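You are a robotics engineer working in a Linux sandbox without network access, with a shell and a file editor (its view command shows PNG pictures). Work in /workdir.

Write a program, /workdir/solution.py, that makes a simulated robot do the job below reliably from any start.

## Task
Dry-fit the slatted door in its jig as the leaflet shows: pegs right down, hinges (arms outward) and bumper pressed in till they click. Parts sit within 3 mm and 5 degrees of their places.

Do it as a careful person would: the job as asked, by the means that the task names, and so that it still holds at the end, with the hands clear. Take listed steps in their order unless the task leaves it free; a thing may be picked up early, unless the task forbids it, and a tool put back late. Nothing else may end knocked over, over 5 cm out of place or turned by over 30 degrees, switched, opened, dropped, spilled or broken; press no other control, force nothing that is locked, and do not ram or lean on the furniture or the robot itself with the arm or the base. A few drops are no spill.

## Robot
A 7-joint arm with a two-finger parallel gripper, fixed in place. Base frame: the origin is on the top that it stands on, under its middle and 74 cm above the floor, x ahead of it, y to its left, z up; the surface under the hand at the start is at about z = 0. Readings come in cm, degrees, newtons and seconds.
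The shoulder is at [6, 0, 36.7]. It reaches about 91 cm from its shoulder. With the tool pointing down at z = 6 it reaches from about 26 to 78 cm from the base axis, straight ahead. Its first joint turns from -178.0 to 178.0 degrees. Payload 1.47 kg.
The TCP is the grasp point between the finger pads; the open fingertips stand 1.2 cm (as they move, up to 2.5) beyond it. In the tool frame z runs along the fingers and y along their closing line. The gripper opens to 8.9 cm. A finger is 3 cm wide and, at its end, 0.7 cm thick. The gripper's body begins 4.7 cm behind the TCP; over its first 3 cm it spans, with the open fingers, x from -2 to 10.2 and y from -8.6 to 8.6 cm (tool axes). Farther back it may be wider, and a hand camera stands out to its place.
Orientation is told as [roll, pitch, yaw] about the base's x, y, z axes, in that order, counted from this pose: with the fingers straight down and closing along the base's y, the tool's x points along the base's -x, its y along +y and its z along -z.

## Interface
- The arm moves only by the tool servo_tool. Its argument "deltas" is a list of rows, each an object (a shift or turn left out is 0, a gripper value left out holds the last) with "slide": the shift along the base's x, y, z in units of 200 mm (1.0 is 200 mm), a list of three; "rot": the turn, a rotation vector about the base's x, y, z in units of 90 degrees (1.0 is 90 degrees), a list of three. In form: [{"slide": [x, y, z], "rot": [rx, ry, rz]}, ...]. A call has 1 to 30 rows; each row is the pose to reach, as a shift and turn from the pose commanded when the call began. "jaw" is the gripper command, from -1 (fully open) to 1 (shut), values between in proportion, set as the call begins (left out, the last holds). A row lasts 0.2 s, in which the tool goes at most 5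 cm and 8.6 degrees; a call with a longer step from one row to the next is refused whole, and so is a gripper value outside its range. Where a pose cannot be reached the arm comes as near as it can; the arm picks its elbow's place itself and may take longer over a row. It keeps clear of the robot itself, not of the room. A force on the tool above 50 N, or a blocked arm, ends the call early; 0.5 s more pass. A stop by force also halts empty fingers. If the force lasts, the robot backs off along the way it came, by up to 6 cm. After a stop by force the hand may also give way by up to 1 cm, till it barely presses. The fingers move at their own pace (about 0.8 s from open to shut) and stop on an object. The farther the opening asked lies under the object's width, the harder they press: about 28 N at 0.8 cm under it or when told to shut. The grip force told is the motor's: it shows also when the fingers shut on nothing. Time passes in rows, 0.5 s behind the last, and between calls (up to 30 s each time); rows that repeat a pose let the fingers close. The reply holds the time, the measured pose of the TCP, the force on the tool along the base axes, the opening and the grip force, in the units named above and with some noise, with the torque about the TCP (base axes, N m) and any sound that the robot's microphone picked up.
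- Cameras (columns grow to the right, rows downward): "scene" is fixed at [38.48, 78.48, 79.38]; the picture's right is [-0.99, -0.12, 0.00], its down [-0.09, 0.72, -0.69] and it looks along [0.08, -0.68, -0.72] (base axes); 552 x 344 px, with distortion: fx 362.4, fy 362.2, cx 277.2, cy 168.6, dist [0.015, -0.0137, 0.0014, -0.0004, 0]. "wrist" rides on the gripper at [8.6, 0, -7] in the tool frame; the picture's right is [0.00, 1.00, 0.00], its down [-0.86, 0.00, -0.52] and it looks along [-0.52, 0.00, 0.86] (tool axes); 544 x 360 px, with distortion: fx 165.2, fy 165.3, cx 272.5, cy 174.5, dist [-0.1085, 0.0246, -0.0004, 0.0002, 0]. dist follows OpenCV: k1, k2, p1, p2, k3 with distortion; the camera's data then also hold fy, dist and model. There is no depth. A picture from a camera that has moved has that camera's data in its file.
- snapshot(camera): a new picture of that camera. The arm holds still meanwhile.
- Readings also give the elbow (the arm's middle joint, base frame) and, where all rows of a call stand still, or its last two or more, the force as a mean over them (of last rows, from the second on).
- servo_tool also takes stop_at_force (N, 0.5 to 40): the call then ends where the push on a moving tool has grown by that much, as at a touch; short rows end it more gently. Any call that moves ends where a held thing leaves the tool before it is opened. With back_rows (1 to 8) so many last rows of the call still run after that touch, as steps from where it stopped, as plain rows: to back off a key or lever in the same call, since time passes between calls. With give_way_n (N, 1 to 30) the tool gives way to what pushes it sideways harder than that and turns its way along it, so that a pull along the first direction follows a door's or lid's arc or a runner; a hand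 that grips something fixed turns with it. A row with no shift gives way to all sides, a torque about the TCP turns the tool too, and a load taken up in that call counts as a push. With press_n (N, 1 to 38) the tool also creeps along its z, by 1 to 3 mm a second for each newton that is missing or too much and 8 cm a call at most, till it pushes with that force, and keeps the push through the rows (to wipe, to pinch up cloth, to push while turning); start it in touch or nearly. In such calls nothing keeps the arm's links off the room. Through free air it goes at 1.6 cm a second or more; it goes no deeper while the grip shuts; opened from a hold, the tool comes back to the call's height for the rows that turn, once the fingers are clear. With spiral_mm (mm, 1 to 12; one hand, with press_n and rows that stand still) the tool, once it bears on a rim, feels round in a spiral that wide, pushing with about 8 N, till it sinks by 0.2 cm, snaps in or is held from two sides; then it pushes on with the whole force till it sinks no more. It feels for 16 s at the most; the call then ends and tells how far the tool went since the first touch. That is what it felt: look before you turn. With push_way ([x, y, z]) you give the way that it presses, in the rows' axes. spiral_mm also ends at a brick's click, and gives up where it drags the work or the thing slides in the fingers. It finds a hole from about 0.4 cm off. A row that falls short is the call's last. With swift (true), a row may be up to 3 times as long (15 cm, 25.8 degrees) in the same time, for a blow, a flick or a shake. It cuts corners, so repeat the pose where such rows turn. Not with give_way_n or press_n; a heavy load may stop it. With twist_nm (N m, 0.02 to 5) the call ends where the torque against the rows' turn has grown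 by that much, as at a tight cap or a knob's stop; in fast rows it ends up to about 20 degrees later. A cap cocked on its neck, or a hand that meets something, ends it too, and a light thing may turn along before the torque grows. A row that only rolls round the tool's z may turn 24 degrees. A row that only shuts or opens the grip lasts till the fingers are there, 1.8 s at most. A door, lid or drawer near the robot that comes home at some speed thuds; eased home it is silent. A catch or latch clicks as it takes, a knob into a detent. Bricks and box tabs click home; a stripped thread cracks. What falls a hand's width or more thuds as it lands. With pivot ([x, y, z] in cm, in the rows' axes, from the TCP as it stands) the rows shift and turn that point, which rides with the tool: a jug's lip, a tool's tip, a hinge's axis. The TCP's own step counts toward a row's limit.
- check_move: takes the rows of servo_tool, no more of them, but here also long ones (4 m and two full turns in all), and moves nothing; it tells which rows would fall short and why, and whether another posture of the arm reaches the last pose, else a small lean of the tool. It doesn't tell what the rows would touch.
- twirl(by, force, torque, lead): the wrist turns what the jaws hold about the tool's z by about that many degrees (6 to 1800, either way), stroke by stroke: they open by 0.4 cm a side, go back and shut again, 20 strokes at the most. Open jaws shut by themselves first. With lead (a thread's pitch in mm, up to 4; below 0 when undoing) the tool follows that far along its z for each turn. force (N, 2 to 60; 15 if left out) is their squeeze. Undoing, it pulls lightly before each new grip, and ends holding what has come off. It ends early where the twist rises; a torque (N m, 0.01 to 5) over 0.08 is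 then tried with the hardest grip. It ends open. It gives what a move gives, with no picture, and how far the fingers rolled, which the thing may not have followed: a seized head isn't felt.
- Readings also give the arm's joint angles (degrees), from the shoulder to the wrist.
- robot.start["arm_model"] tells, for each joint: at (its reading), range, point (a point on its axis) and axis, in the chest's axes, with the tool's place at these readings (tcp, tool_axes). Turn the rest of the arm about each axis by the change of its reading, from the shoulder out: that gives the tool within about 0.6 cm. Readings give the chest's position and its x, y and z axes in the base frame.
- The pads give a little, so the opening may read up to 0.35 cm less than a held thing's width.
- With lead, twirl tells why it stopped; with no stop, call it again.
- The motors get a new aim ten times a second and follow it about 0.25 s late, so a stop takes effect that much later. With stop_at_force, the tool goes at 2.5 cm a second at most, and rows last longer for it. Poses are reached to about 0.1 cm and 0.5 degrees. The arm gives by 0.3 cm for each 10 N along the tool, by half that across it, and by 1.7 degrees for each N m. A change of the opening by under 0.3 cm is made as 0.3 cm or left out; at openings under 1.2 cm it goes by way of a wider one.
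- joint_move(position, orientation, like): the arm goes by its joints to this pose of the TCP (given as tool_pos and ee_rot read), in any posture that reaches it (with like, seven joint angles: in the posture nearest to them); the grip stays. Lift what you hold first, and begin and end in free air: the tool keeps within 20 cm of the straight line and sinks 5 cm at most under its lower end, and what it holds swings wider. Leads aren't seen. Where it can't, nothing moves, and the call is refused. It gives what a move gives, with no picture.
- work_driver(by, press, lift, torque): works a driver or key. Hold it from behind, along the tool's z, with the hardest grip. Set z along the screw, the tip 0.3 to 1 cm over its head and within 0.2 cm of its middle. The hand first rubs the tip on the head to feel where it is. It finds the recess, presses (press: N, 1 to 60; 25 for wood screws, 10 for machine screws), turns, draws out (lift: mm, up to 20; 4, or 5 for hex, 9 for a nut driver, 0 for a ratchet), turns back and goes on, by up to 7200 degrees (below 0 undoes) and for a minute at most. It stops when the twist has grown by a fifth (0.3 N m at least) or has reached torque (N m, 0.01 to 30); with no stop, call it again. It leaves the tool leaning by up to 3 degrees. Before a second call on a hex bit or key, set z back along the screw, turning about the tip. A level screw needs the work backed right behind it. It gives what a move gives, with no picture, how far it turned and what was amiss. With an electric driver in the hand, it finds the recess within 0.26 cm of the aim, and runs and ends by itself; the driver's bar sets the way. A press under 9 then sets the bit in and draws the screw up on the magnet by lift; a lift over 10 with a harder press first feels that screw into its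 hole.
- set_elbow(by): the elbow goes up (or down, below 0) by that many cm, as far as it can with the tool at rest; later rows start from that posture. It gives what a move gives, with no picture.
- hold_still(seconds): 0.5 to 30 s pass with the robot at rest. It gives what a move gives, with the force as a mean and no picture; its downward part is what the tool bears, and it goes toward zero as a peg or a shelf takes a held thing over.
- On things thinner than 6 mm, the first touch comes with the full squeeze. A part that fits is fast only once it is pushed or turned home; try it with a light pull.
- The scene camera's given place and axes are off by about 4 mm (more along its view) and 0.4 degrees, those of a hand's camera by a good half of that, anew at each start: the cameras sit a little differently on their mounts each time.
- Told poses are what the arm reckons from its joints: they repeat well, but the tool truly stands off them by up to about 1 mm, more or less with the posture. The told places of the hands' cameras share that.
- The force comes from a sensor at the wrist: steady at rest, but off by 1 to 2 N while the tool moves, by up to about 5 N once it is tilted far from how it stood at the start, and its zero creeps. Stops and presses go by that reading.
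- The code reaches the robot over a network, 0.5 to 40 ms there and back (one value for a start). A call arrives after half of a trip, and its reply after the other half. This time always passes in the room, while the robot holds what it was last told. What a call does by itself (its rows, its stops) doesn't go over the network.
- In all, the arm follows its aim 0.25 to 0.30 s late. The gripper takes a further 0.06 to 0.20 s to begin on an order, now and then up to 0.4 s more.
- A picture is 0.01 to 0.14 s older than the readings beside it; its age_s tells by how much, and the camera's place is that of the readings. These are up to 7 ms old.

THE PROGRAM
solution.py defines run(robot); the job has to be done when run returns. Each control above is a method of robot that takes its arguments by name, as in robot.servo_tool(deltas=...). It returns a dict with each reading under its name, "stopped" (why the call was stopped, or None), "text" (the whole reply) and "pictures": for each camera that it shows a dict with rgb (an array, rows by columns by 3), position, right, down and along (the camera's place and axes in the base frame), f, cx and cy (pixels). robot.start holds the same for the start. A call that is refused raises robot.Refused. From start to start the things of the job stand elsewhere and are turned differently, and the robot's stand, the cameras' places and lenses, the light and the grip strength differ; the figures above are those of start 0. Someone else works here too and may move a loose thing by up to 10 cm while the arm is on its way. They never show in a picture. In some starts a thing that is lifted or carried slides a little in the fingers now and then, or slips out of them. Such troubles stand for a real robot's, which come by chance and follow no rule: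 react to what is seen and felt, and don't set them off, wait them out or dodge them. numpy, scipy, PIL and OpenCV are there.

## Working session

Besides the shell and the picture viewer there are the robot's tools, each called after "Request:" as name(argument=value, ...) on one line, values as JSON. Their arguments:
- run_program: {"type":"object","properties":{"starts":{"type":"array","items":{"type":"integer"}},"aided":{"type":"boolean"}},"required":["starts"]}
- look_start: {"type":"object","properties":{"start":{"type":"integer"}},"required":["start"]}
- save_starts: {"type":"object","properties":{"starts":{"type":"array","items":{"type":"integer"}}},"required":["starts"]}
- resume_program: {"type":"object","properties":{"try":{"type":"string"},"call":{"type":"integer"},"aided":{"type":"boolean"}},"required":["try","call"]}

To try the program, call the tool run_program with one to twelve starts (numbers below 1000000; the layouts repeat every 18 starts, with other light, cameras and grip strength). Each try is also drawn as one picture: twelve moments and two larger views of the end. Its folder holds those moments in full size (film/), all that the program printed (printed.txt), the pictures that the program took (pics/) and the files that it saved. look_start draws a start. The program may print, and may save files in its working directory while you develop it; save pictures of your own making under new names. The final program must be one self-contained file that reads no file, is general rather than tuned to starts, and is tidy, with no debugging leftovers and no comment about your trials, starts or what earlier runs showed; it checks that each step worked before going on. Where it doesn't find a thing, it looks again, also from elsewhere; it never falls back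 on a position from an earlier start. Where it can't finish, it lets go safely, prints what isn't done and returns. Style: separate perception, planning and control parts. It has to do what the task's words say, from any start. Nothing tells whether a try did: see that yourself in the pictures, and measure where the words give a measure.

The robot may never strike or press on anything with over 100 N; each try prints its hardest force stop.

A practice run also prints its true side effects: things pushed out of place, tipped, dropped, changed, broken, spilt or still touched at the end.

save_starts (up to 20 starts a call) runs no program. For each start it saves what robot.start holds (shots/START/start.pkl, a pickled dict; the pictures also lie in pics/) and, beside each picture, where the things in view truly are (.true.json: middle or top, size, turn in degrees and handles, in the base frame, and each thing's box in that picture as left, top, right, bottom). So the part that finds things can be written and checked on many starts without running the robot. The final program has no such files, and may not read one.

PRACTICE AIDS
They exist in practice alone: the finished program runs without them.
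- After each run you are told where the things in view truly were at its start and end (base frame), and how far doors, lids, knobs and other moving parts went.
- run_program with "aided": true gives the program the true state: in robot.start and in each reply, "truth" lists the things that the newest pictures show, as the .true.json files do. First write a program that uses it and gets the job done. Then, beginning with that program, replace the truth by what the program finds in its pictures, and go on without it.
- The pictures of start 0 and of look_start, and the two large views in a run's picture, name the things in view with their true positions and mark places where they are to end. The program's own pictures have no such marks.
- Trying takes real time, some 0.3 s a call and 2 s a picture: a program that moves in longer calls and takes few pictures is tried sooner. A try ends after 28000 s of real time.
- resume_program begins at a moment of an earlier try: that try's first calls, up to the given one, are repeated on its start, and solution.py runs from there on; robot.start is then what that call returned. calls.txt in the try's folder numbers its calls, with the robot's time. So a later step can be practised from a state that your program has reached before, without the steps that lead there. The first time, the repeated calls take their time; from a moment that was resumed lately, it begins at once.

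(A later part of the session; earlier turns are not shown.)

```bash
cd /workdir && ls && wc -l src/*.py && cat mk.py fin.py
```

```text
__pycache__
build.sh
cov.py
dl.py
dv.py
e1.py
e2.py
e3.py
e4.py
e5.py
e6.py
e7.py
e8.py
e9.py
ed.py
fin.py
kin.py
lg.sh
mk.py
mo.py
o40.txt
o52.txt
o56.txt
o58.txt
pics
runs
shots
solution.py
src
src_018
src_028
src_035
src_036
st.py
start0
t1.py
t10.py
t11.py
t12.py
t13.py
t2.py
t20.py
t21.py
t3.py
t30.py
t31.py
t32.py
t33.py
t34.py
t35.py
t36.py
t37.py
t38.py
t39.py
t4.py
t40.py
t41.py
t42.py
t43.py
t44.py
t45.py
t46.py
t47.py
t5.py
t50.py
t51.py
t52.py
t53.py
t54.py
t55.py
t56.py
t57.py
t58.py
t59.py
t6.py
t60.py
t61.py
t62.py
t63.py
t64.py
t65.py
t66.py
t67.py
t7.py
t70.py
t71.py
t72.py
t73.py
t74.py
t75.py
t76.py
t77.py
t78.py
t79.py
t8.py
t80.py
t81.py
t82.py
t83.py
t9.py
t_body.py
tab.py
v
x_collect.py
x_dev.py
x_settle.py
x_survey.py
x_t1.py
x_t2.py
   106 src/00_base.py
   156 src/10_shape.py
    88 src/12_parts.py
   277 src/20_view.py
   183 src/25_search.py
   361 src/30_bench.py
   106 src/40_kin.py
    24 src/45_room.py
    90 src/48_grasps.py
   309 src/50_plan.py
   139 src/60_arm.py
   211 src/65_scout.py
   391 src/70_job.py
  2441 total
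"""mk.py [run call] [python statements appended]"""
import sys,glob,pickle,base64
s=''.join(open(f).read() for f in sorted(glob.glob('/workdir/src/*.py')))+open('/workdir/x_dev.py').read()
a=sys.argv[1:]
if len(a)>1 and a[1].isdigit():
    st=pickle.load(open(glob.glob('/workdir/runs/%s*'%a[0])[0]+'/s%04d.pkl'%int(a[1]),'rb')); st['call']=int(a[1])
    s+='RESUME = %r\n'%base64.b64encode(pickle.dumps(st)).decode(); a=a[2:]
s+='\n'.join(a)+'\n'
compile(s,'s','exec'); open('/workdir/solution.py','w').write(s)
"""Builds the final solution.py (to argv[1] or solution.py) and lints it."""
import glob,ast,sys,re,collections
parts=[]
for f in sorted(glob.glob('/workdir/src/*.py')):
    s=''.join(l for l in open(f) if not l.rstrip().endswith('#dev'))
    parts.append(s.strip('\n'))
s='\n\n\n'.join(parts)+'\n'
s=re.sub(r'\n{4,}','\n\n\n',s)
open(sys.argv[1] if len(sys.argv)>1 else '/workdir/solution.py','w').write(s)
t=ast.parse(s)
for i,l in enumerate(s.split('\n'),1):
    if len(l)>120: print('long',i,len(l),l.strip()[:70])
words=collections.Counter(re.findall(r'[A-Za-z_]\w*',s))
for n in ast.walk(t):
    if isinstance(n,(ast.FunctionDef,ast.ClassDef)) and words[n.name]<2 and not n.name.startswith('__'): print('unused',n.name)
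    if isinstance(n,ast.FunctionDef):
        st={x.id for x in ast.walk(n) if isinstance(x,ast.Name) and isinstance(x.ctx,ast.Store)}|{a.arg for a in n.args.args}
        ld={x.id for x in ast.walk(n) if isinstance(x,ast.Name) and isinstance(x.ctx,ast.Load)}
        if st-ld-{'_','self'}: print('unused local',n.name,st-ld-{'_','self'})
    if isinstance(n,ast.Attribute) and isinstance(n.ctx,ast.Store) and not any(isinstance(x,ast.Attribute) and isinstance(x.ctx,ast.Load) and x.attr==n.attr for x in ast.walk(t)): print('unread attr',n.attr)
import builtins
defd={x.id for x in ast.walk(t) if isinstance(x,ast.Name) and isinstance(x.ctx,ast.Store)}|{x.name for x in ast.walk(t) if isinstance(x,(ast.FunctionDef,ast.ClassDef,ast.ExceptHandler))}|{x.arg for x in ast.walk(t) if isinstance(x,ast.arg)}|{a.asname or a.name for x in ast.walk(t) if isinstance(x,(ast.Import,ast.ImportFrom)) for a in x.names}|set(dir(builtins))
print('undefined',{x.id for x in ast.walk(t) if isinstance(x,ast.Name)}-defd, len(s.split('\n')),'lines')
for n in t.body:
    if isinstance(n,ast.Assign):
        for x in ast.walk(n.targets[0]):
            if isinstance(x,ast.Name) and words[x.id]<2: print('unused global',x.id)
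```

```bash
cd /workdir && cat src/50_plan.py
```

```text
def sagging(poses, first, last, is_clear):
    """A level way, lowered wherever there is room, but not under the heights of its ends."""
    heights = np.array([pose[2, 3] for pose in poses])
    spare = heights - np.linspace(first, last, len(poses))
    for k, pose in enumerate(poses):
        blocked = (drop for drop in np.arange(1, spare[k] + 1) if not is_clear(raised(pose, -drop)))
        spare[k] = next(blocked, spare[k] + 1) - 1
    steps = np.maximum(np.abs(np.subtract.outer(*[np.arange(len(poses))] * 2)) - 1, 0)
    return [raised(pose, -drop) for pose, drop in zip(poses, np.maximum((spare + 2 * steps).min(1), 0))]


class Move:
    """A planned pick and place: the part taken as standing at stance, and set down at target."""

    def __init__(self, part, grasp, stance, target, cost):
        self.part, self.grasp, self.stance, self.target, self.cost = part, grasp, stance, target, cost


class Planner:
    """Chooses where to look from, how to take a part, and which way to go.
    It shuns the grasps that have missed at a place, and the shoves that have left a part there."""

    def __init__(self, kinematics, bench):
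        self.kinematics, self.bench = kinematics, bench
        self.misses, self.shoves = [], []

    def posture(self, tool):
        """The joints for a pose of the tool, if it is within reach and the arm keeps off everything."""
        joints = self.kinematics.posture(tool)
        if joints is None or self.bench.jig is None:
            return joints
        places = self.kinematics.chain(joints)[1][2:6]
        links = np.concatenate([np.linspace(a, b, 6) for a, b in zip(places, places[1:])])
        return joints if self.bench.room(links, self.bench.bodies).min() > 7 else None

    def lookout(self, point, height, now, earlier=()):
        """A pose of the tool that shows the point from about that high, unlike the earlier views."""
        options = []
        for facing, ahead, aside in itertools.product(range(0, 360, 30), (-0.1, 0.15, 0.45), either_way(0, 0.45, 0.9)):
            spun = turn(Z, heading(self.bench.jig.pose[:3, 0]) + facing)
            ray = apply(spun, (ahead, aside, -1))
            cost = 3 * (ahead - 0.15) ** 2 + aside ** 2 + 0.25 * (1 + spun[:3, 0] @ now[:3, 0])
            for view in earlier:
                cost += 1.2 * np.exp(-(np.linalg.norm(unit(ray) - unit(point - view.eye)) / 0.4) ** 2)
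                cost += 0.4 * max(0, -spun[:3, 0] @ view.tool[:3, 0]) ** 2
            for more in (0, 3, 7):
                tool = shift(*(point - (height + more) * ray)) @ spun @ FINGERS_DOWN @ shift(*-WRIST_CAMERA)
                options.append((cost + 0.15 * more, tool))
        hand = hand_points(FULLY_OPEN)
        for _, tool in sorted(options, key=lambda option: option[0]):
            joints = self.posture(tool) if self.bench.room(apply(tool, hand)).min() > 1.5 else None
            if joints is not None and joints[3] < 171:
                return tool
        return None

    def ascent(self, end, height):
        """Poses from an end of a path up to a height. Near the robot they first lead away from its stand."""
        rise, out = max(0, height - end[2, 3]), self.kinematics.outward(end[:3, 3])
        aside = min(rise, 3) * (np.linalg.norm(out) < 30)
        clear = shift(*(aside * (unit(out) + Z))) @ end
        return [clear, raised(clear, rise - aside)]

    def path(self, joints, start, goal, goal_joints, opening, part=None):
        """Poses from start to goal: up, across as low as is safe, and down. part is in the hand."""
        def is_clear(*poses):
            swept = np.concatenate([apply(pose, points) for pose in poses])
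            return swept[:, 2].min() > floor and self.bench.room(swept, [part]).min() > margin

        points, margin, floor = hand_points(opening), 1.5, 9.5
        if part:
            points = np.r_[points, apply(inverse(start) @ part.pose, part.shape.cloud)]
            margin, floor = 1.0, 6.2 if any(map(self.bench.missing, KINDS)) else 3.0 if part.kind.is_small else 4.5
        lowest = min(start[2, 3], goal[2, 3])
        for height in lowest + np.array([0, 1, 2, 3, 4.5, 6, 8, 11, 15, 20]):
            up, down = self.ascent(start, height), self.ascent(goal, height)[::-1]
            across = [up[1], *self.kinematics.route(joints, up[1], down[0], goal_joints)]
            if is_clear(*across):
                break
        if part and part.kind.is_small:
            across = sagging(across, up[0][2, 3], down[1][2, 3], is_clear)
        return [up[0], *across, down[1], goal]

    def _tightness(self, tool, grasp, part, at, least=0.08):
        """What it costs to come in or go out with the open hand around the part; None where there is no room."""
        fingers = finger_points(round(grasp.opening, 1))
        body = apply(tool, np.r_[HAND_BODY, fingers[fingers[:, 2] < -1.5]])
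        if body[:, 2].min() < 0.5 or not self.kinematics.spans(tool):
            return None
        near = np.r_[finger_points(round(grasp.width, 1)), fingers, fingers - 1.5 * Z, fingers - 3.5 * Z]
        room = self.bench.room(apply(tool, near[near[:, 2] > -4]), [part]).min()
        if room < least:
            return None
        far = min(self.bench.room(body, [part]).min(), Body(part.shape, at).distance(body).min())
        joints = self.posture(tool) if far > 0.5 else None
        if joints is None or self.posture(backed(tool, 5)) is None:
            return None
        return 2 * max(0, 0.3 - room) + 0.5 * max(0, 1.2 - far) + 0.03 * max(0, 15 - self.kinematics.slack(joints))

    def stances(self, part):
        """The poses that the part may be taken to stand at, with their costs."""
        if not part.shape.is_round:
            return [(part.pose, 0)]
        axis = part.pose[:3, 2]
        if lean(axis) < 25 or lean(axis) > 155:
            axis = axis * np.sign(axis[2]) if len(part.shape.twins) > 1 else axis
            upright = frame(self.bench.jig.pose[:3, 0], axis, part.place)
            return [(upright @ turn(Z, spin), 0) for spin in (0, 90, 45, 135)]
        return [(frame(-Z, axis, part.place) @ twin @ turn(Z, roll), abs(roll) / 20)
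                for twin in part.shape.twins for roll in either_way(0, 18, 36)]

    def _ways_to_take(self, part, grasps):
        """The grasps with the part's stances, as (cost, grasp, stance); cheapest first."""
        failed = [grasp for grasp, place in self.misses if grasp in grasps and np.linalg.norm(place - part.place) < 2]
        ways = [(grasp.cost + cost + sum(map(grasp.is_like, failed)), grasp, stance)
                for grasp in grasps for stance, cost in self.stances(part)
                if lean(-(stance @ grasp.entry)[:3, 2]) < 70]
        return sorted(ways, key=lambda way: way[0])

    def move(self, part, grasps, targets, most_tilt=80, leads_on=None):
        """The cheapest way to bring the part to one of the targets (pose, cost), or None.
        leads_on tells, by a target's number, whether it is of any use."""
        def end(grasp, k):
            return targets[k][0] @ inverse(grasp.held)

        def can_turn_to(grasp, k):
            key = k, *grasp.held[:3, :3].round(2).flat
            if key not in reached:
                tool = end(grasp, k)
                reached[key] = apply(tool, HAND_BODY)[:, 2].min() > 0 and self.posture(tool) is not None
            return reached[key]

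        best, tried, reached = None, 0, {}
        downward, useful = np.array([target[2, :3] for target, _ in targets]), np.ones(len(targets), bool)
        for least, grasp, stance in self._ways_to_take(part, grasps):
            if tried > 24 or best and (least > best.cost or tried > 8):
                break
            tool = stance @ grasp.entry
            fitting = np.flatnonzero(useful & (-downward @ grasp.held[2, :3] > np.cos(np.radians(most_tilt))))
            taking = self._tightness(tool, grasp, part, stance) if len(fitting) else None
            if taking is None:
                continue
            ends = sorted((targets[k][1] + self._strain(end(grasp, k), tool), k) for k in fitting)
            for cost, k in itertools.islice(((cost, k) for cost, k in ends if can_turn_to(grasp, k)), 12):
                leaving = self._tightness(end(grasp, k), grasp, part, targets[k][0])
                if leaving is not None and leads_on:
                    useful[k] = leads_on(k)
                if leaving is not None and useful[k]:
                    tried += 1
                    cost += least + taking + leaving
                    if not best or cost < best.cost:
                        best = Move(part, grasp, stance, targets[k][0], cost)
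                    break
        return best

    def _strain(self, tool, before):
        """What a pose of the tool costs: fingers that point back at the robot, and turning on the way."""
        out = unit(self.kinematics.outward(tool[:3, 3]))
        return 0.5 * (np.linalg.norm(tool[:2, 2]) - tool[:3, 2] @ out) + gap(tool, before)[1] / 600

    def into_seat(self, part, seat):
        pose = seat.pose(self.bench.jig)
        if part.shape.is_round:
            targets = [(pose @ turn(Z, spin), 0.2 * (spin % 90 > 0)) for spin in range(0, 360, 45)]
        else:
            targets = [(pose @ twin, 0) for twin in part.shape.twins if twin[2, 2] > 0]
        return self.move(part, FROM_ABOVE[part.kind], targets)

    def prod(self, spot, now, part):
        """The tool's pose for pressing the shut fingertips straight down on a spot of the part."""
        for pitch, spin in itertools.product((0, 10, 20), (0, 90, -90, 180, 45, -45, 135, -135)):
            tool = tool_pose(spot, heading(np.cross(Z, now[:3, 1])) + 180 + spin) @ shift(z=-finger_reach(0))
            out = self.kinematics.outward(spot)
            tool = shift(*spot) @ turn(np.cross(Z, out), pitch) @ shift(*-spot) @ tool
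            if self.bench.room(apply(tool, hand_points(0)), [part]).min() > 0.3 and self.posture(tool) is not None:
                return tool
        return None

    def free_spots(self, part):
        """On each board the two open places that are handiest for the arm, with what it costs to go there."""
        chosen, disc = [], patch(-1, 1, -1, 1, 0, 0.25) * (part.shape.radius + 2.5)
        for board in self.bench.boards:
            spots = [spot for spot in apply(board.pose, patch(-7, 7, -9, 9, BOARD_TOP, 3.5))
                     if self.bench.room(spot + disc + Z, [part]).min() > 0.9]
            spots.sort(key=lambda spot: abs(np.linalg.norm(self.kinematics.outward(spot)) - 48)
                       + 0.2 * np.linalg.norm(spot - part.place))
            chosen += spots[:1] + [spot for spot in spots if np.linalg.norm(spot - spots[0]) > 8][:1]
        return [(spot, np.linalg.norm(spot - part.place) / 60) for spot in chosen]

    def stand_up(self, part, spots):
        """A move that stands a lying part on its foot at one of the spots."""
        targets = [(shift(*spot) @ turn(Z, spin) @ part.kind.rests[0], cost)
                   for spot, cost in spots for spin in range(0, 360, 30)]
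        return spots and self.move(part, FROM_THE_SIDE[part.kind], targets, 66)

    def lay_out(self, part, spots):
        """A move that lays a part at one of the spots, turned so that it can be stood up from there.
        A bumper that stands on its head is let go leaning so far that it tips onto its side."""
        @functools.lru_cache(maxsize=None)
        def can_stand_up(number):
            place, bed, _ = beds[number]
            for wobble in either_way(6):
                lies, part.pose = part.pose, place @ turn(Z, wobble) @ bed
                sequel, part.pose = self.stand_up(part, spots), lies
                if not sequel:
                    return False
            return True

        beds = [(shift(*spot) @ turn(Z, heading(self.kinematics.outward(spot)) + off), bed,
                 cost + abs(abs(off) - 90) / 400 + lean(bed[:3, 2]) / 40)
                for spot, cost in spots for bed in part.kind.beds
                for off in range(-180, 180, 15 if part.kind is BUMPERS else 45)]
        tipping = part.kind is BUMPERS and lean(part.pose[:3, 2]) > 150
        rolls = (UPRIGHT, HALF_TURN) if part.shape.is_round else (UPRIGHT,)
        targets = [(place @ (resting(BUMPER, turn(Y, 118)) if tipping else bed) @ roll, cost)
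                   for place, bed, cost in beds for roll in rolls]
        plan = functools.partial(self.move, part, FROM_THE_SIDE[part.kind], targets, 66 if tipping else 58)
        return beds and (plan(lambda k: can_stand_up(k // len(rolls))) or plan())

    def fetch(self, part, spots):
        """A move that lifts a bar off the table by an end and lays it at one of the spots, the hand unturned."""
        for cost, grasp, stance in self._ways_to_take(part, BY_AN_END.get(part.kind, [])):
            tool = stance @ grasp.entry
            for spot, _ in spots if self._tightness(tool, grasp, part, stance) is not None else ():
                target = frame((tool @ grasp.held)[:3, 0], Z, spot) @ part.kind.rests[0]
                if self._tightness(target @ inverse(grasp.held), grasp, part, target) is not None:
                    return Move(part, grasp, stance, target, cost)
        return None

    def _ways_to_shove(self, point, lengths):
        """The level ways from a point that keep off the table's edges, each with how often it has been in vain."""
        for facing, length in itertools.product(range(0, 360, 15), lengths):
            way = length * turn(Z, heading(self.bench.jig.pose[:3, 0]) + facing)[:3, 0]
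            before, after = np.abs(apply(inverse(self.bench.origin), np.array([point, point + way]))[:, :2])
            if (after < np.maximum((52, 15), before + 0.1)).all():
                yield way, sum(np.linalg.norm(point - spot) < 1.5 and unit(way) @ unit(other) > 0.9
                               for spot, other in self.shoves)

    def _room_along(self, points, way, part):
        """The least room that the points have on a straight way, the part aside."""
        swept = points + np.linspace(0, 1, 2 + int(2 * np.linalg.norm(way)))[:, None, None] * way
        return self.bench.room(swept.reshape(-1, 3), [part]).min()

    def rake(self, part):
        """The tool's pose for setting the shut fingertips behind a part that is hemmed in,
        and the way to push it into the open; None if there is no such way."""
        floor, pushes = apply(part.pose, part.shape.cloud)[:, 2].min(), []
        middle, tips = np.r_[part.middle[:2], floor + 0.4], finger_points(0)[finger_points(0)[:, 2] > -0.5]
        around = middle + patch(-1, 1, -1, 1, 0.4, 0.2) * (part.shape.radius + 1.5, part.shape.radius + 1.5, 1)
        for way, repeats in self._ways_to_shove(middle, (2, 3.5, 5.5, 8, 11, 15)):
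            if self._room_along(middle[None], way, part) > 0.2:
                hemmed = np.mean(self.bench.room(around + way, [part]) < 0.3)
                far = abs(np.linalg.norm(self.kinematics.outward(middle + way)) - 48)
                pushes.append((10 * hemmed + 0.06 * np.linalg.norm(way) + 0.02 * far + 3 * repeats, way))
        for _, way in sorted(pushes, key=lambda push: push[0]):
            for up, spin, back, aside in itertools.product((-0.1, 0.1, 0.25), (90, 0), (1.7, 2.3, 2.9, 3.7),
                                                           (0, -0.35, 0.35, -0.7, 0.7)):
                tool = backed(frame(way, Z, middle) @ shift(-back, aside, up) @ turn(Z, spin) @ FINGERS_DOWN,
                              finger_reach(0))
                stroke, points = way + (back - 1.5) * unit(way), apply(tool, tips)
                if part.distance(points).min() < 0.2 or self._room_along(points, stroke, part) < 0.05:
                    continue
                for tool in (tool, tool @ HALF_TURN):
                    if self._can_stroke(tool, stroke, part):
                        self.shoves.append((middle, way))
                        return tool, stroke
        return None

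    def _can_stroke(self, tool, stroke, part):
        return (all(self.posture(end) is not None for end in (tool, backed(tool, 3), shift(*stroke) @ tool))
                and self._room_along(apply(tool, HAND_BODY), stroke, part) > 0.5)

    def drag(self, part):
        """The tool's pose for pressing the shut fingertips on a wooden part that is hemmed in or out of reach,
        and the way to draw it to where it can be taken, or at least toward there; None if there is no such way."""
        def remoteness(way):
            return max(0, abs(np.linalg.norm(self.kinematics.outward(part.middle + way)) - 48) - 17)

        def stays_up(way):
            spots = apply(inverse(self.bench.jig.pose), part.middle + np.array([way, way + 2.5 * unit(way)]))
            return part.is_on_table or self.bench.ground(spots[:, :2]).min() > 0

        def frees(way):
            pose = shift(*way) @ part.pose
            return any(self._tightness(pose @ grasp.entry, grasp, part, pose, 0.3) is not None for grasp in grasps)

        def gains(way):
            return remoteness(way) < remoteness(0 * way) - 2

        grasps = FROM_ABOVE[part.kind] + (BY_AN_END.get(part.kind, []) if part.is_on_table else [])
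        cloud = apply(part.pose, part.shape.cloud)
        cloud[:, 2] = np.maximum(cloud[:, 2], 0 if part.is_on_table else BOARD_TOP) + 0.75
        least = min(0.7, self.bench.room(cloud, [part]).min()) - 0.1
        ways = sorted(self._ways_to_shove(part.middle, (3, 6, 9, 12, 16)),
                      key=lambda entry: remoteness(entry[0]) + 0.2 * np.linalg.norm(entry[0]) + 6 * entry[1])
        for helps, (way, _) in itertools.product((frees, gains), ways):
            if stays_up(way) and helps(way) and self._room_along(cloud, way, part) > least:
                tool = next((tool for tool in self._presses(part) if self._can_stroke(tool, way, part)), None)
                if tool is not None:
                    self.shoves.append((part.middle, way))
                    return tool, way
        return None

    def _presses(self, part):
        """Poses of the tool with the shut fingertips on a wooden part's top; the most upright first."""
        long = np.eye(3)[np.argmax(part.shape.high)]
        for pitch, along in itertools.product((0, 15, -15, 25, -25, 32, 40, 48), (0, 2.5, -2.5, 5, -5, 6.5, -6.5)):
            spot = apply(part.pose, part.shape.high[2] * Z + along * long)
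            tool = tool_pose(spot, heading(-self.kinematics.outward(spot)), -pitch)
            yield tool @ shift(1.5 * np.sign(pitch), 0, -finger_reach(0))
```

```bash
cd /workdir && cat src/70_job.py
```

```text
# ======================================================================================
# Control: handling the parts
# ======================================================================================

# The ways in which a part may have slid between the pads.
SLIDES = [shift(x, 0, z) @ turn(Y, pitch)
          for x in either_way(0, 0.4) for z in (0, 0.35) for pitch in either_way(0, 6, 12)]
LONG_SLIDES = [shift(x) for x in either_way(*np.arange(0.8, 6, 0.4))]


class Hand:
    """Picks parts up, sets them down, and fits them into their seats."""

    def __init__(self, arm, bench, planner, scout):
        self.arm, self.bench, self.planner, self.scout = arm, bench, planner, scout
        self.part = self.grasp = self.held = self.source = None
        self.drift, self.heard = np.eye(4), 0

    def _reckoned(self, tool):
        """The pose to tell the arm so that the tool truly gets there."""
        return inverse(self.drift) @ tool

    def pick(self, move):
        """Takes the part after a last look at it."""
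        arm, part, grasp = self.arm, move.part, move.grasp
        part.pose = move.stance
        self.planner.misses.append((grasp, part.place))
        self.scout.travel(backed(part.pose @ grasp.entry, 5))
        arm.grip(grasp.opening + 1.5 * part.kind.is_small)
        view = self.scout.view()
        plausible = self.bench.refit(part, [view]) or self.bench.is_hidden(part, view)
        log('last look', part.kind.name, '%.2f' % part.score, 'moved %.2f %.1f' % gap(part.pose, move.stance))  #dev
        snap('last', [view], [part], self.bench)  #dev
        if not plausible or part.shape.apart(part.pose, move.stance) > 0.6:
            raise Astray(part)
        self.drift = view.drift
        entry = self._reckoned(part.pose @ grasp.entry)
        if part.kind.is_small:
            arm.grip(grasp.opening)
        if arm.feel(entry, 7, 0.3):
            self._give_up(part)
        arm.trim(entry)
        if part.kind is PEGS and lean(part.pose[:3, 2]) > 45:
            arm.feel(raised(arm.aim, -0.35), 3, 0.1)
        arm.grip(0)
        log('gripped %.2f of %.2f' % (arm.opening, grasp.width), arm.force, 'off %.2f %.2f' % gap(arm.pose, entry))  #dev
        squarely = part.shape.is_round or part.is_level and gap(grasp.entry @ grasp.held, UPRIGHT)[1] < 5
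        askew = 0 if squarely else 0.5 * (grasp.opening - grasp.width)
        if not -0.45 < arm.opening - grasp.width < 0.32 + askew:
            arm.grip(grasp.opening)
            self._give_up(part)
        self.planner.misses.pop()
        self.part, self.grasp, self.source, self.heard = part, grasp, part.pose, len(arm.sounds)
        self.held = shift(*(inverse(arm.pose) @ entry)[:3, 3] * (1, 0, 1)) @ grasp.held
        part.pose = self.drift @ arm.pose @ self.held
        arm.line(raised(arm.aim, part.kind.entry + 0.7), 0.6)
        self._still_holding()

    def _give_up(self, part):
        self.arm.line(backed(self.arm.aim, 5))
        raise Astray(part)

    @property
    def is_holding(self):
        return bool(self.part) and self.arm.opening > self.grasp.width - 0.6

    def _still_holding(self):
        self.part.pose = self.drift @ self.arm.pose @ self.held
        if not self.is_holding:
            raise Setback(f"the {self.part.kind.name} slipped out")

    def measure(self, wary=False):
        """Looks how the part sits in the fingers, and where the hand truly is.
        If the part does not show where it should, or if wary, it may have slid. Returns the view."""
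        def trial(held):
            part.pose = tool @ held
            fit(part, [view], belief, (6, 3, 2), self.bench.bodies)
            return support(part, [view], self.bench.bodies), inverse(tool) @ part.pose

        part, view = self.part, self.scout.view()
        self.drift = view.drift
        tool = self.drift @ self.arm.pose
        axes = block_diag(tool[:3, :3], tool[:3, :3])
        belief = axes @ np.diag(1 / np.array([0.08, 0.05, 0.05, *np.radians([0.4, 1.0, 0.4])]) ** 2) @ axes.T
        borne, held = trial(self.held)
        if wary or borne < 1.25 * part.kind.trust and part.kind is not PEGS:
            pads = shift(z=finger_reach(self.grasp.width) - 0.5)
            slides = SLIDES if part.kind.is_small else SLIDES + LONG_SLIDES
            best, slid = max((trial(pads @ slide @ inverse(pads) @ self.held) for slide in slides), key=lambda t: t[0])
            log('  slid? %.2f %.2f' % (borne, best), ps(slid @ inverse(self.held)))  #dev
            if best > max(1.3 * borne, 1.1 * part.kind.trust):
                borne, held = best, slid
        part.pose, part.score = tool @ held, borne
        log('in hand %.2f' % borne, ps(held @ inverse(self.held)), 'drift %.2f %.2f' % gap(tool, self.arm.pose), 'jig %.2f' % self.bench.jig_support([view]))  #dev
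        snap('held', [view], [part], self.bench)  #dev
        self.held = held
        return view

    def carry(self, target, height):
        """Brings the part to that height over the target."""
        self.part.pose = self.arm.aim @ self.held
        self.scout.travel(raised(target @ inverse(self.held), height), self.part)
        self._still_holding()

    def let_go(self):
        arm, part = self.arm, self.part
        part.pose = self.drift @ arm.pose @ self.held
        arm.grip(self.grasp.opening)
        self.part = None
        arm.line(backed(arm.aim, 2), 0.5)
        arm.line(backed(arm.aim, 3))

    def lower(self, target, force=5):
        """Lowers the part onto the target. Returns how far above it the part has touched."""
        arm, goal = self.arm, self._reckoned(target @ inverse(self.held))
        height = arm.pose[2, 3] - goal[2, 3]
        arm.line(raised(goal, height - 0.3), 0.5)
        arm.trim(raised(goal, height - 0.3))
        arm.feel(raised(arm.aim, -height - 0.2), force, 0.12)
        self._still_holding()
        log('  lowered', bool(arm.stopped), ps(inverse(arm.pose) @ goal), arm.force, arm.reply['torque'])  #dev
        return arm.pose[2, 3] - goal[2, 3]

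    def place(self, target, entry=0.0):
        """Brings the part to the target, feeling for the way in from the height entry, and lets go of it.
        Returns whether it did; if the part does not go in, it stays in the hand."""
        arm, part = self.arm, self.part
        play = 0.4 if part.kind.is_small else 0.25
        self.carry(target, entry + 0.9)
        for attempt, width in enumerate((2.5, 4, 6)):
            view = self.measure(wary=attempt > 0)
            amiss = part.score < 0.15 and part.kind is not PEGS
            if entry and (amiss or self.bench.jig_support([view]) < 0.2):
                break
            above = self.lower(target, 8 if entry else 4)
            if entry and play < above < entry + 1.2:
                above -= arm.press(10, spiral_mm=width)
                self.bench.jig_in_doubt = True
                log('  spiral %.2f' % above, arm.force, str(arm.stopped)[:50])  #dev
                self._still_holding()
            if above < max(play, 0.6 * entry * part.kind.is_small) or not entry:
                self.let_go()
                return True
            arm.line(raised(arm.aim, max(entry + 0.9 - above, 0.8)), 0.5)
        return False

    def put_back(self):
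        """Frees the hand. What it still holds goes back to where it came from, or else straight down."""
        if self.is_holding:
            with contextlib.suppress(Setback):
                self.place(self.source)
        if self.is_holding:
            self.arm.feel(raised(self.arm.aim, -self.arm.aim[2, 3]), 5, 0.5)
        if self.part:
            self.let_go()

    def press_in(self, part, seat):
        """Pushes on the part's top with the shut fingertips: a peg right down, the others till they click.
        Returns whether it is home."""
        arm, pose = self.arm, seat.pose(self.bench.jig)
        tool = self.planner.prod(apply(pose, (-0.1 * (part.kind is HINGES), 0, part.shape.high[2])), arm.aim, part)
        if tool is None:
            raise Setback(f"the {part.kind.name} cannot be pressed")
        tool = self._reckoned(tool)
        if gap(arm.aim, tool)[0] > 8 or gap(arm.aim, tool)[1] > 20:
            self.scout.travel(raised(tool, 3))
        arm.grip(0)
        arm.line(raised(tool, 1.4))
        touched = arm.feel(raised(tool, -0.5), 4, 0.15)
        height = arm.pose[2, 3] - tool[2, 3]
        log('  top at %.2f' % height, touched)  #dev
        if touched and part.kind is PEGS:
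            height = arm.push(10 if height < 0.2 else 25) - tool[2, 3]
        elif touched and height < 0.6:
            for force in (45, 48.5):
                seat.clicked = self._has_clicked(seat)
                if not seat.clicked:
                    arm.push(force)
        arm.line(raised(arm.aim, 3))
        seat.clicked = self._has_clicked(seat)
        return touched and (height < 0.3 if part.kind is PEGS else height < 0.6 and seat.clicked)

    def _has_clicked(self, seat):
        """Whether the seat's part has clicked home, going by what was heard since the last pick."""
        sounds, self.heard = [sound for sound in self.arm.sounds[self.heard:] if sound != "thud"], len(self.arm.sounds)
        return sounds[-1] != "pop" if sounds else seat.clicked

    def rake_out(self, part):
        """Pushes a small part that the fingers cannot get around into the open."""
        arm, plan = self.arm, self.planner.rake(part)
        if not plan:
            raise Astray(part, "cannot be taken as it lies")
        tool, way = plan
        self.scout.travel(raised(tool, 5))
        arm.grip(0)
        tool = inverse(self.scout.view().drift) @ tool
        arm.line(raised(tool, 3))
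        if arm.feel(tool, 4, 0.2):
            arm.line(raised(arm.aim, 0.15))
        if arm.pose[2, 3] < tool[2, 3] + 0.5:
            arm.feel(shift(*way) @ arm.aim, 8, 0.4)
            part.pose = shift(*(arm.pose - tool)[:2, 3] - 0.7 * unit(way)[:2]) @ part.pose
        log('raked', ps(arm.pose), ps(tool), way, arm.force, arm.stopped)  #dev
        arm.line(raised(arm.aim, 5))

    def drag(self, part):
        """Draws a wooden part that cannot be taken where it lies along under the shut fingertips."""
        arm, plan = self.arm, self.planner.drag(part)
        if not plan:
            raise Setback(f"the {part.kind.name} cannot be reached")
        tool, way = plan
        self.scout.travel(backed(tool, 5))
        arm.grip(0)
        arm.line(raised(tool, 1))
        if arm.feel(raised(tool, -0.7), 4, 0.1):
            start = arm.pose
            arm.line(shift(*way) @ arm.aim, 0.8, press_n=6, push_way=[0, 0, -1])
            log('dragged', ps(arm.pose), ps(start), arm.force, arm.stopped)  #dev
            arm.aim = arm.pose
            part.pose = shift(*(arm.pose - start)[:2, 3]) @ part.pose
        arm.line(raised(arm.aim, 4))


class Astray(Setback):
    """A setback after which a part has to be looked for again."""

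    def __init__(self, part, trouble="is not as it was seen"):
        super().__init__(f"the {part.kind.name} {trouble}")
        self.part = part


# ======================================================================================
# The job
# ======================================================================================

class Job:
    def __init__(self, robot):
        self.arm, self.bench = Arm(robot), Bench()
        self.planner = Planner(self.arm.kinematics, self.bench)
        self.scout = Scout(self.arm, self.bench, self.planner)
        self.hand = Hand(self.arm, self.bench, self.planner, self.scout)

    def sees_home(self, part, seat):
        """Looks at the part, from a second side if need be. Returns whether it sits in the seat."""
        bench, views = self.bench, [self.scout.view()]
        for _ in range(2):
            part.is_level = False
            shown = bench.refit(part, views, spread(0.3, 0.15, 1.5, 2))
            if shown:
                bench.level(part, views)
            snap('check', views, [part], self.bench)  #dev
            log('  home?', part.kind.name, '%.2f' % part.score, part.is_level, ps(inverse(seat.pose(bench.jig)) @ part.pose), '%.2f' % part.shape.apart(part.pose, seat.pose(bench.jig)))  #dev
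            if shown and seat.holds(part, bench.jig) and (part.is_level or part.kind.is_small) or len(views) > 1:
                break
            views += self.scout.look(part.middle, 14, views)
        if not shown:
            raise Astray(part)
        return seat.holds(part, bench.jig)

    def finish(self, part, seat):
        """Makes sure that a part in its seat is home, and books it there."""
        if not part.shape.is_round and not self.sees_home(part, seat):
            self.bench.jig_in_doubt = True
            return
        if part.kind.is_small and not self.hand.press_in(part, seat):
            raise Astray(part)
        seat.book(part, self.bench.jig)
        log('DONE', self.bench.seats.index(seat), part.kind.name, self.arm.reply['time'])  #dev
        snap('done', [], [], self.bench)  #dev

    def fit(self, move, seat):
        """Takes a part to its seat. If it does not go in, it is put back, and the seat is looked at."""
        hand, kind = self.hand, seat.kind
        log('MOVE', kind.name, '%.2f' % move.cost, ps(inverse(self.bench.jig.pose) @ move.stance @ move.grasp.entry))  #dev
        hand.pick(move)
        seat.clicked = False
        if hand.place(move.target, kind.entry):
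            move.part.pose = move.target
            return self.finish(move.part, seat)
        hand.put_back()
        self.scout.review()
        if self.bench.missing(kind):
            self.scout.inspect(kind, move.target[:3, 3], 3)
        raise Astray(move.part)

    def make_handy(self, part):
        """Brings a part that cannot be taken to its seat as it lies into a better position."""
        hand, planner, move = self.hand, self.planner, None
        if part.kind.is_small:
            spots = planner.free_spots(part)
            move = planner.stand_up(part, spots) or planner.lay_out(part, spots)
        elif part.is_on_table:
            self.scout.find_board(FRAME_BOARD, self.scout.tour(FRAME_SIDE))
            move = planner.fetch(part, planner.free_spots(part))
        if move:
            log('TURN', part.kind.name, '%.2f' % move.cost, ps(inverse(self.bench.jig.pose) @ move.stance @ move.grasp.entry), ps(inverse(self.bench.jig.pose) @ move.target @ inverse(move.grasp.held)))  #dev
            hand.pick(move)
            hand.place(move.target)
        elif part.kind.is_small:
            hand.rake_out(part)
        else:
            hand.drag(part)
        self.scout.find_again(part)

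    def advance(self, seat):
        """Does the next thing that filling the seat takes."""
        bench = self.bench
        if bench.jig_in_doubt:
            self.scout.review()
        if not bench.loose(seat.kind):
            self.scout.search(seat.kind)
        goal = seat.pose(bench.jig)[:3, 3]
        parts = sorted(bench.loose(seat.kind), key=lambda part: np.linalg.norm(part.place - goal))
        if seat.holds(parts[0], bench.jig):
            return self.finish(parts[0], seat)
        for part in parts:
            if part.is_vague:
                return self.scout.find_again(part)
            move = self.planner.into_seat(part, seat)
            if move:
                return self.fit(move, seat)
        self.make_handy(parts[0])

    def recover(self, setback, thoroughly):
        """Frees the hand, and looks for the part that went astray, or for everything."""
        part = getattr(setback, "part", None) or self.hand.part
        self.hand.put_back()
        with contextlib.suppress(Setback):
            if thoroughly:
                self.scout.survey_again()
            elif part in self.bench.parts and not self.scout.find_again(part):
                self.scout.search(part.kind)

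    def fill(self, seat):
        """Works at the seat till it is filled, within a limit to the steps and to the setbacks."""
        steps = setbacks = 0
        while not seat.part:
            steps += 1
            if steps > 26 or setbacks > 12:
                raise Setback(f"a {seat.kind.name} could not be fitted")
            try:
                self.advance(seat)
            except Setback as setback:
                log('SETBACK', setback)  #dev
                setbacks += 1
                self.recover(setback, setbacks % 4 == 0)

    def door_is_whole(self):
        """Looks the door over. A part that no longer shows in its seat counts as loose again."""
        bench, views = self.bench, self.scout.review()
        log('door', ' '.join('%.2f' % (bench.rate(s.part, views) / s.kind.trust) for s in bench.seats if s.part))  #dev
        for seat in bench.seats:
            if not seat.part: continue  #dev
            part, closer = seat.part, []
            if bench.rate(part, views) < 0.7 * seat.kind.trust:
                for _ in range(2):
                    closer += self.scout.look(part.middle, 13, closer)
                log('doubt', bench.seats.index(seat), bench.rate(part, closer))  #dev
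                if bench.rate(part, closer) < 0.7 * seat.kind.trust:
                    seat.clear()
                    self.scout.find_again(part)
        if SKIP: return True  #dev
        return all(seat.part for seat in bench.seats)

    def assemble(self):
        for attempt in range(3):
            with contextlib.suppress(Setback if attempt < 2 else ()):
                self.scout.survey()
                break
        for _ in range(3):
            for seat in self.bench.seats:
                if self.bench.seats.index(seat) in SKIP: continue  #dev
                self.fill(seat)
            if self.door_is_whole():
                return
        raise Setback("a part does not stay in its seat")

    def run(self):
        try:
            self.assemble()
            print("Done: the door is dry-fitted.")
        except Setback as trouble:
            undone = ", ".join(seat.kind.name for seat in self.bench.seats if not seat.part)
            print(f"Stopped, since {trouble}. Not done: {undone or 'the last check'}.")
        with contextlib.suppress(Setback):
            self.hand.put_back()
            self.arm.line(raised(self.arm.aim, max(0, 20 - self.arm.aim[2, 3])))


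def run(robot):
    Job(robot).run()
```

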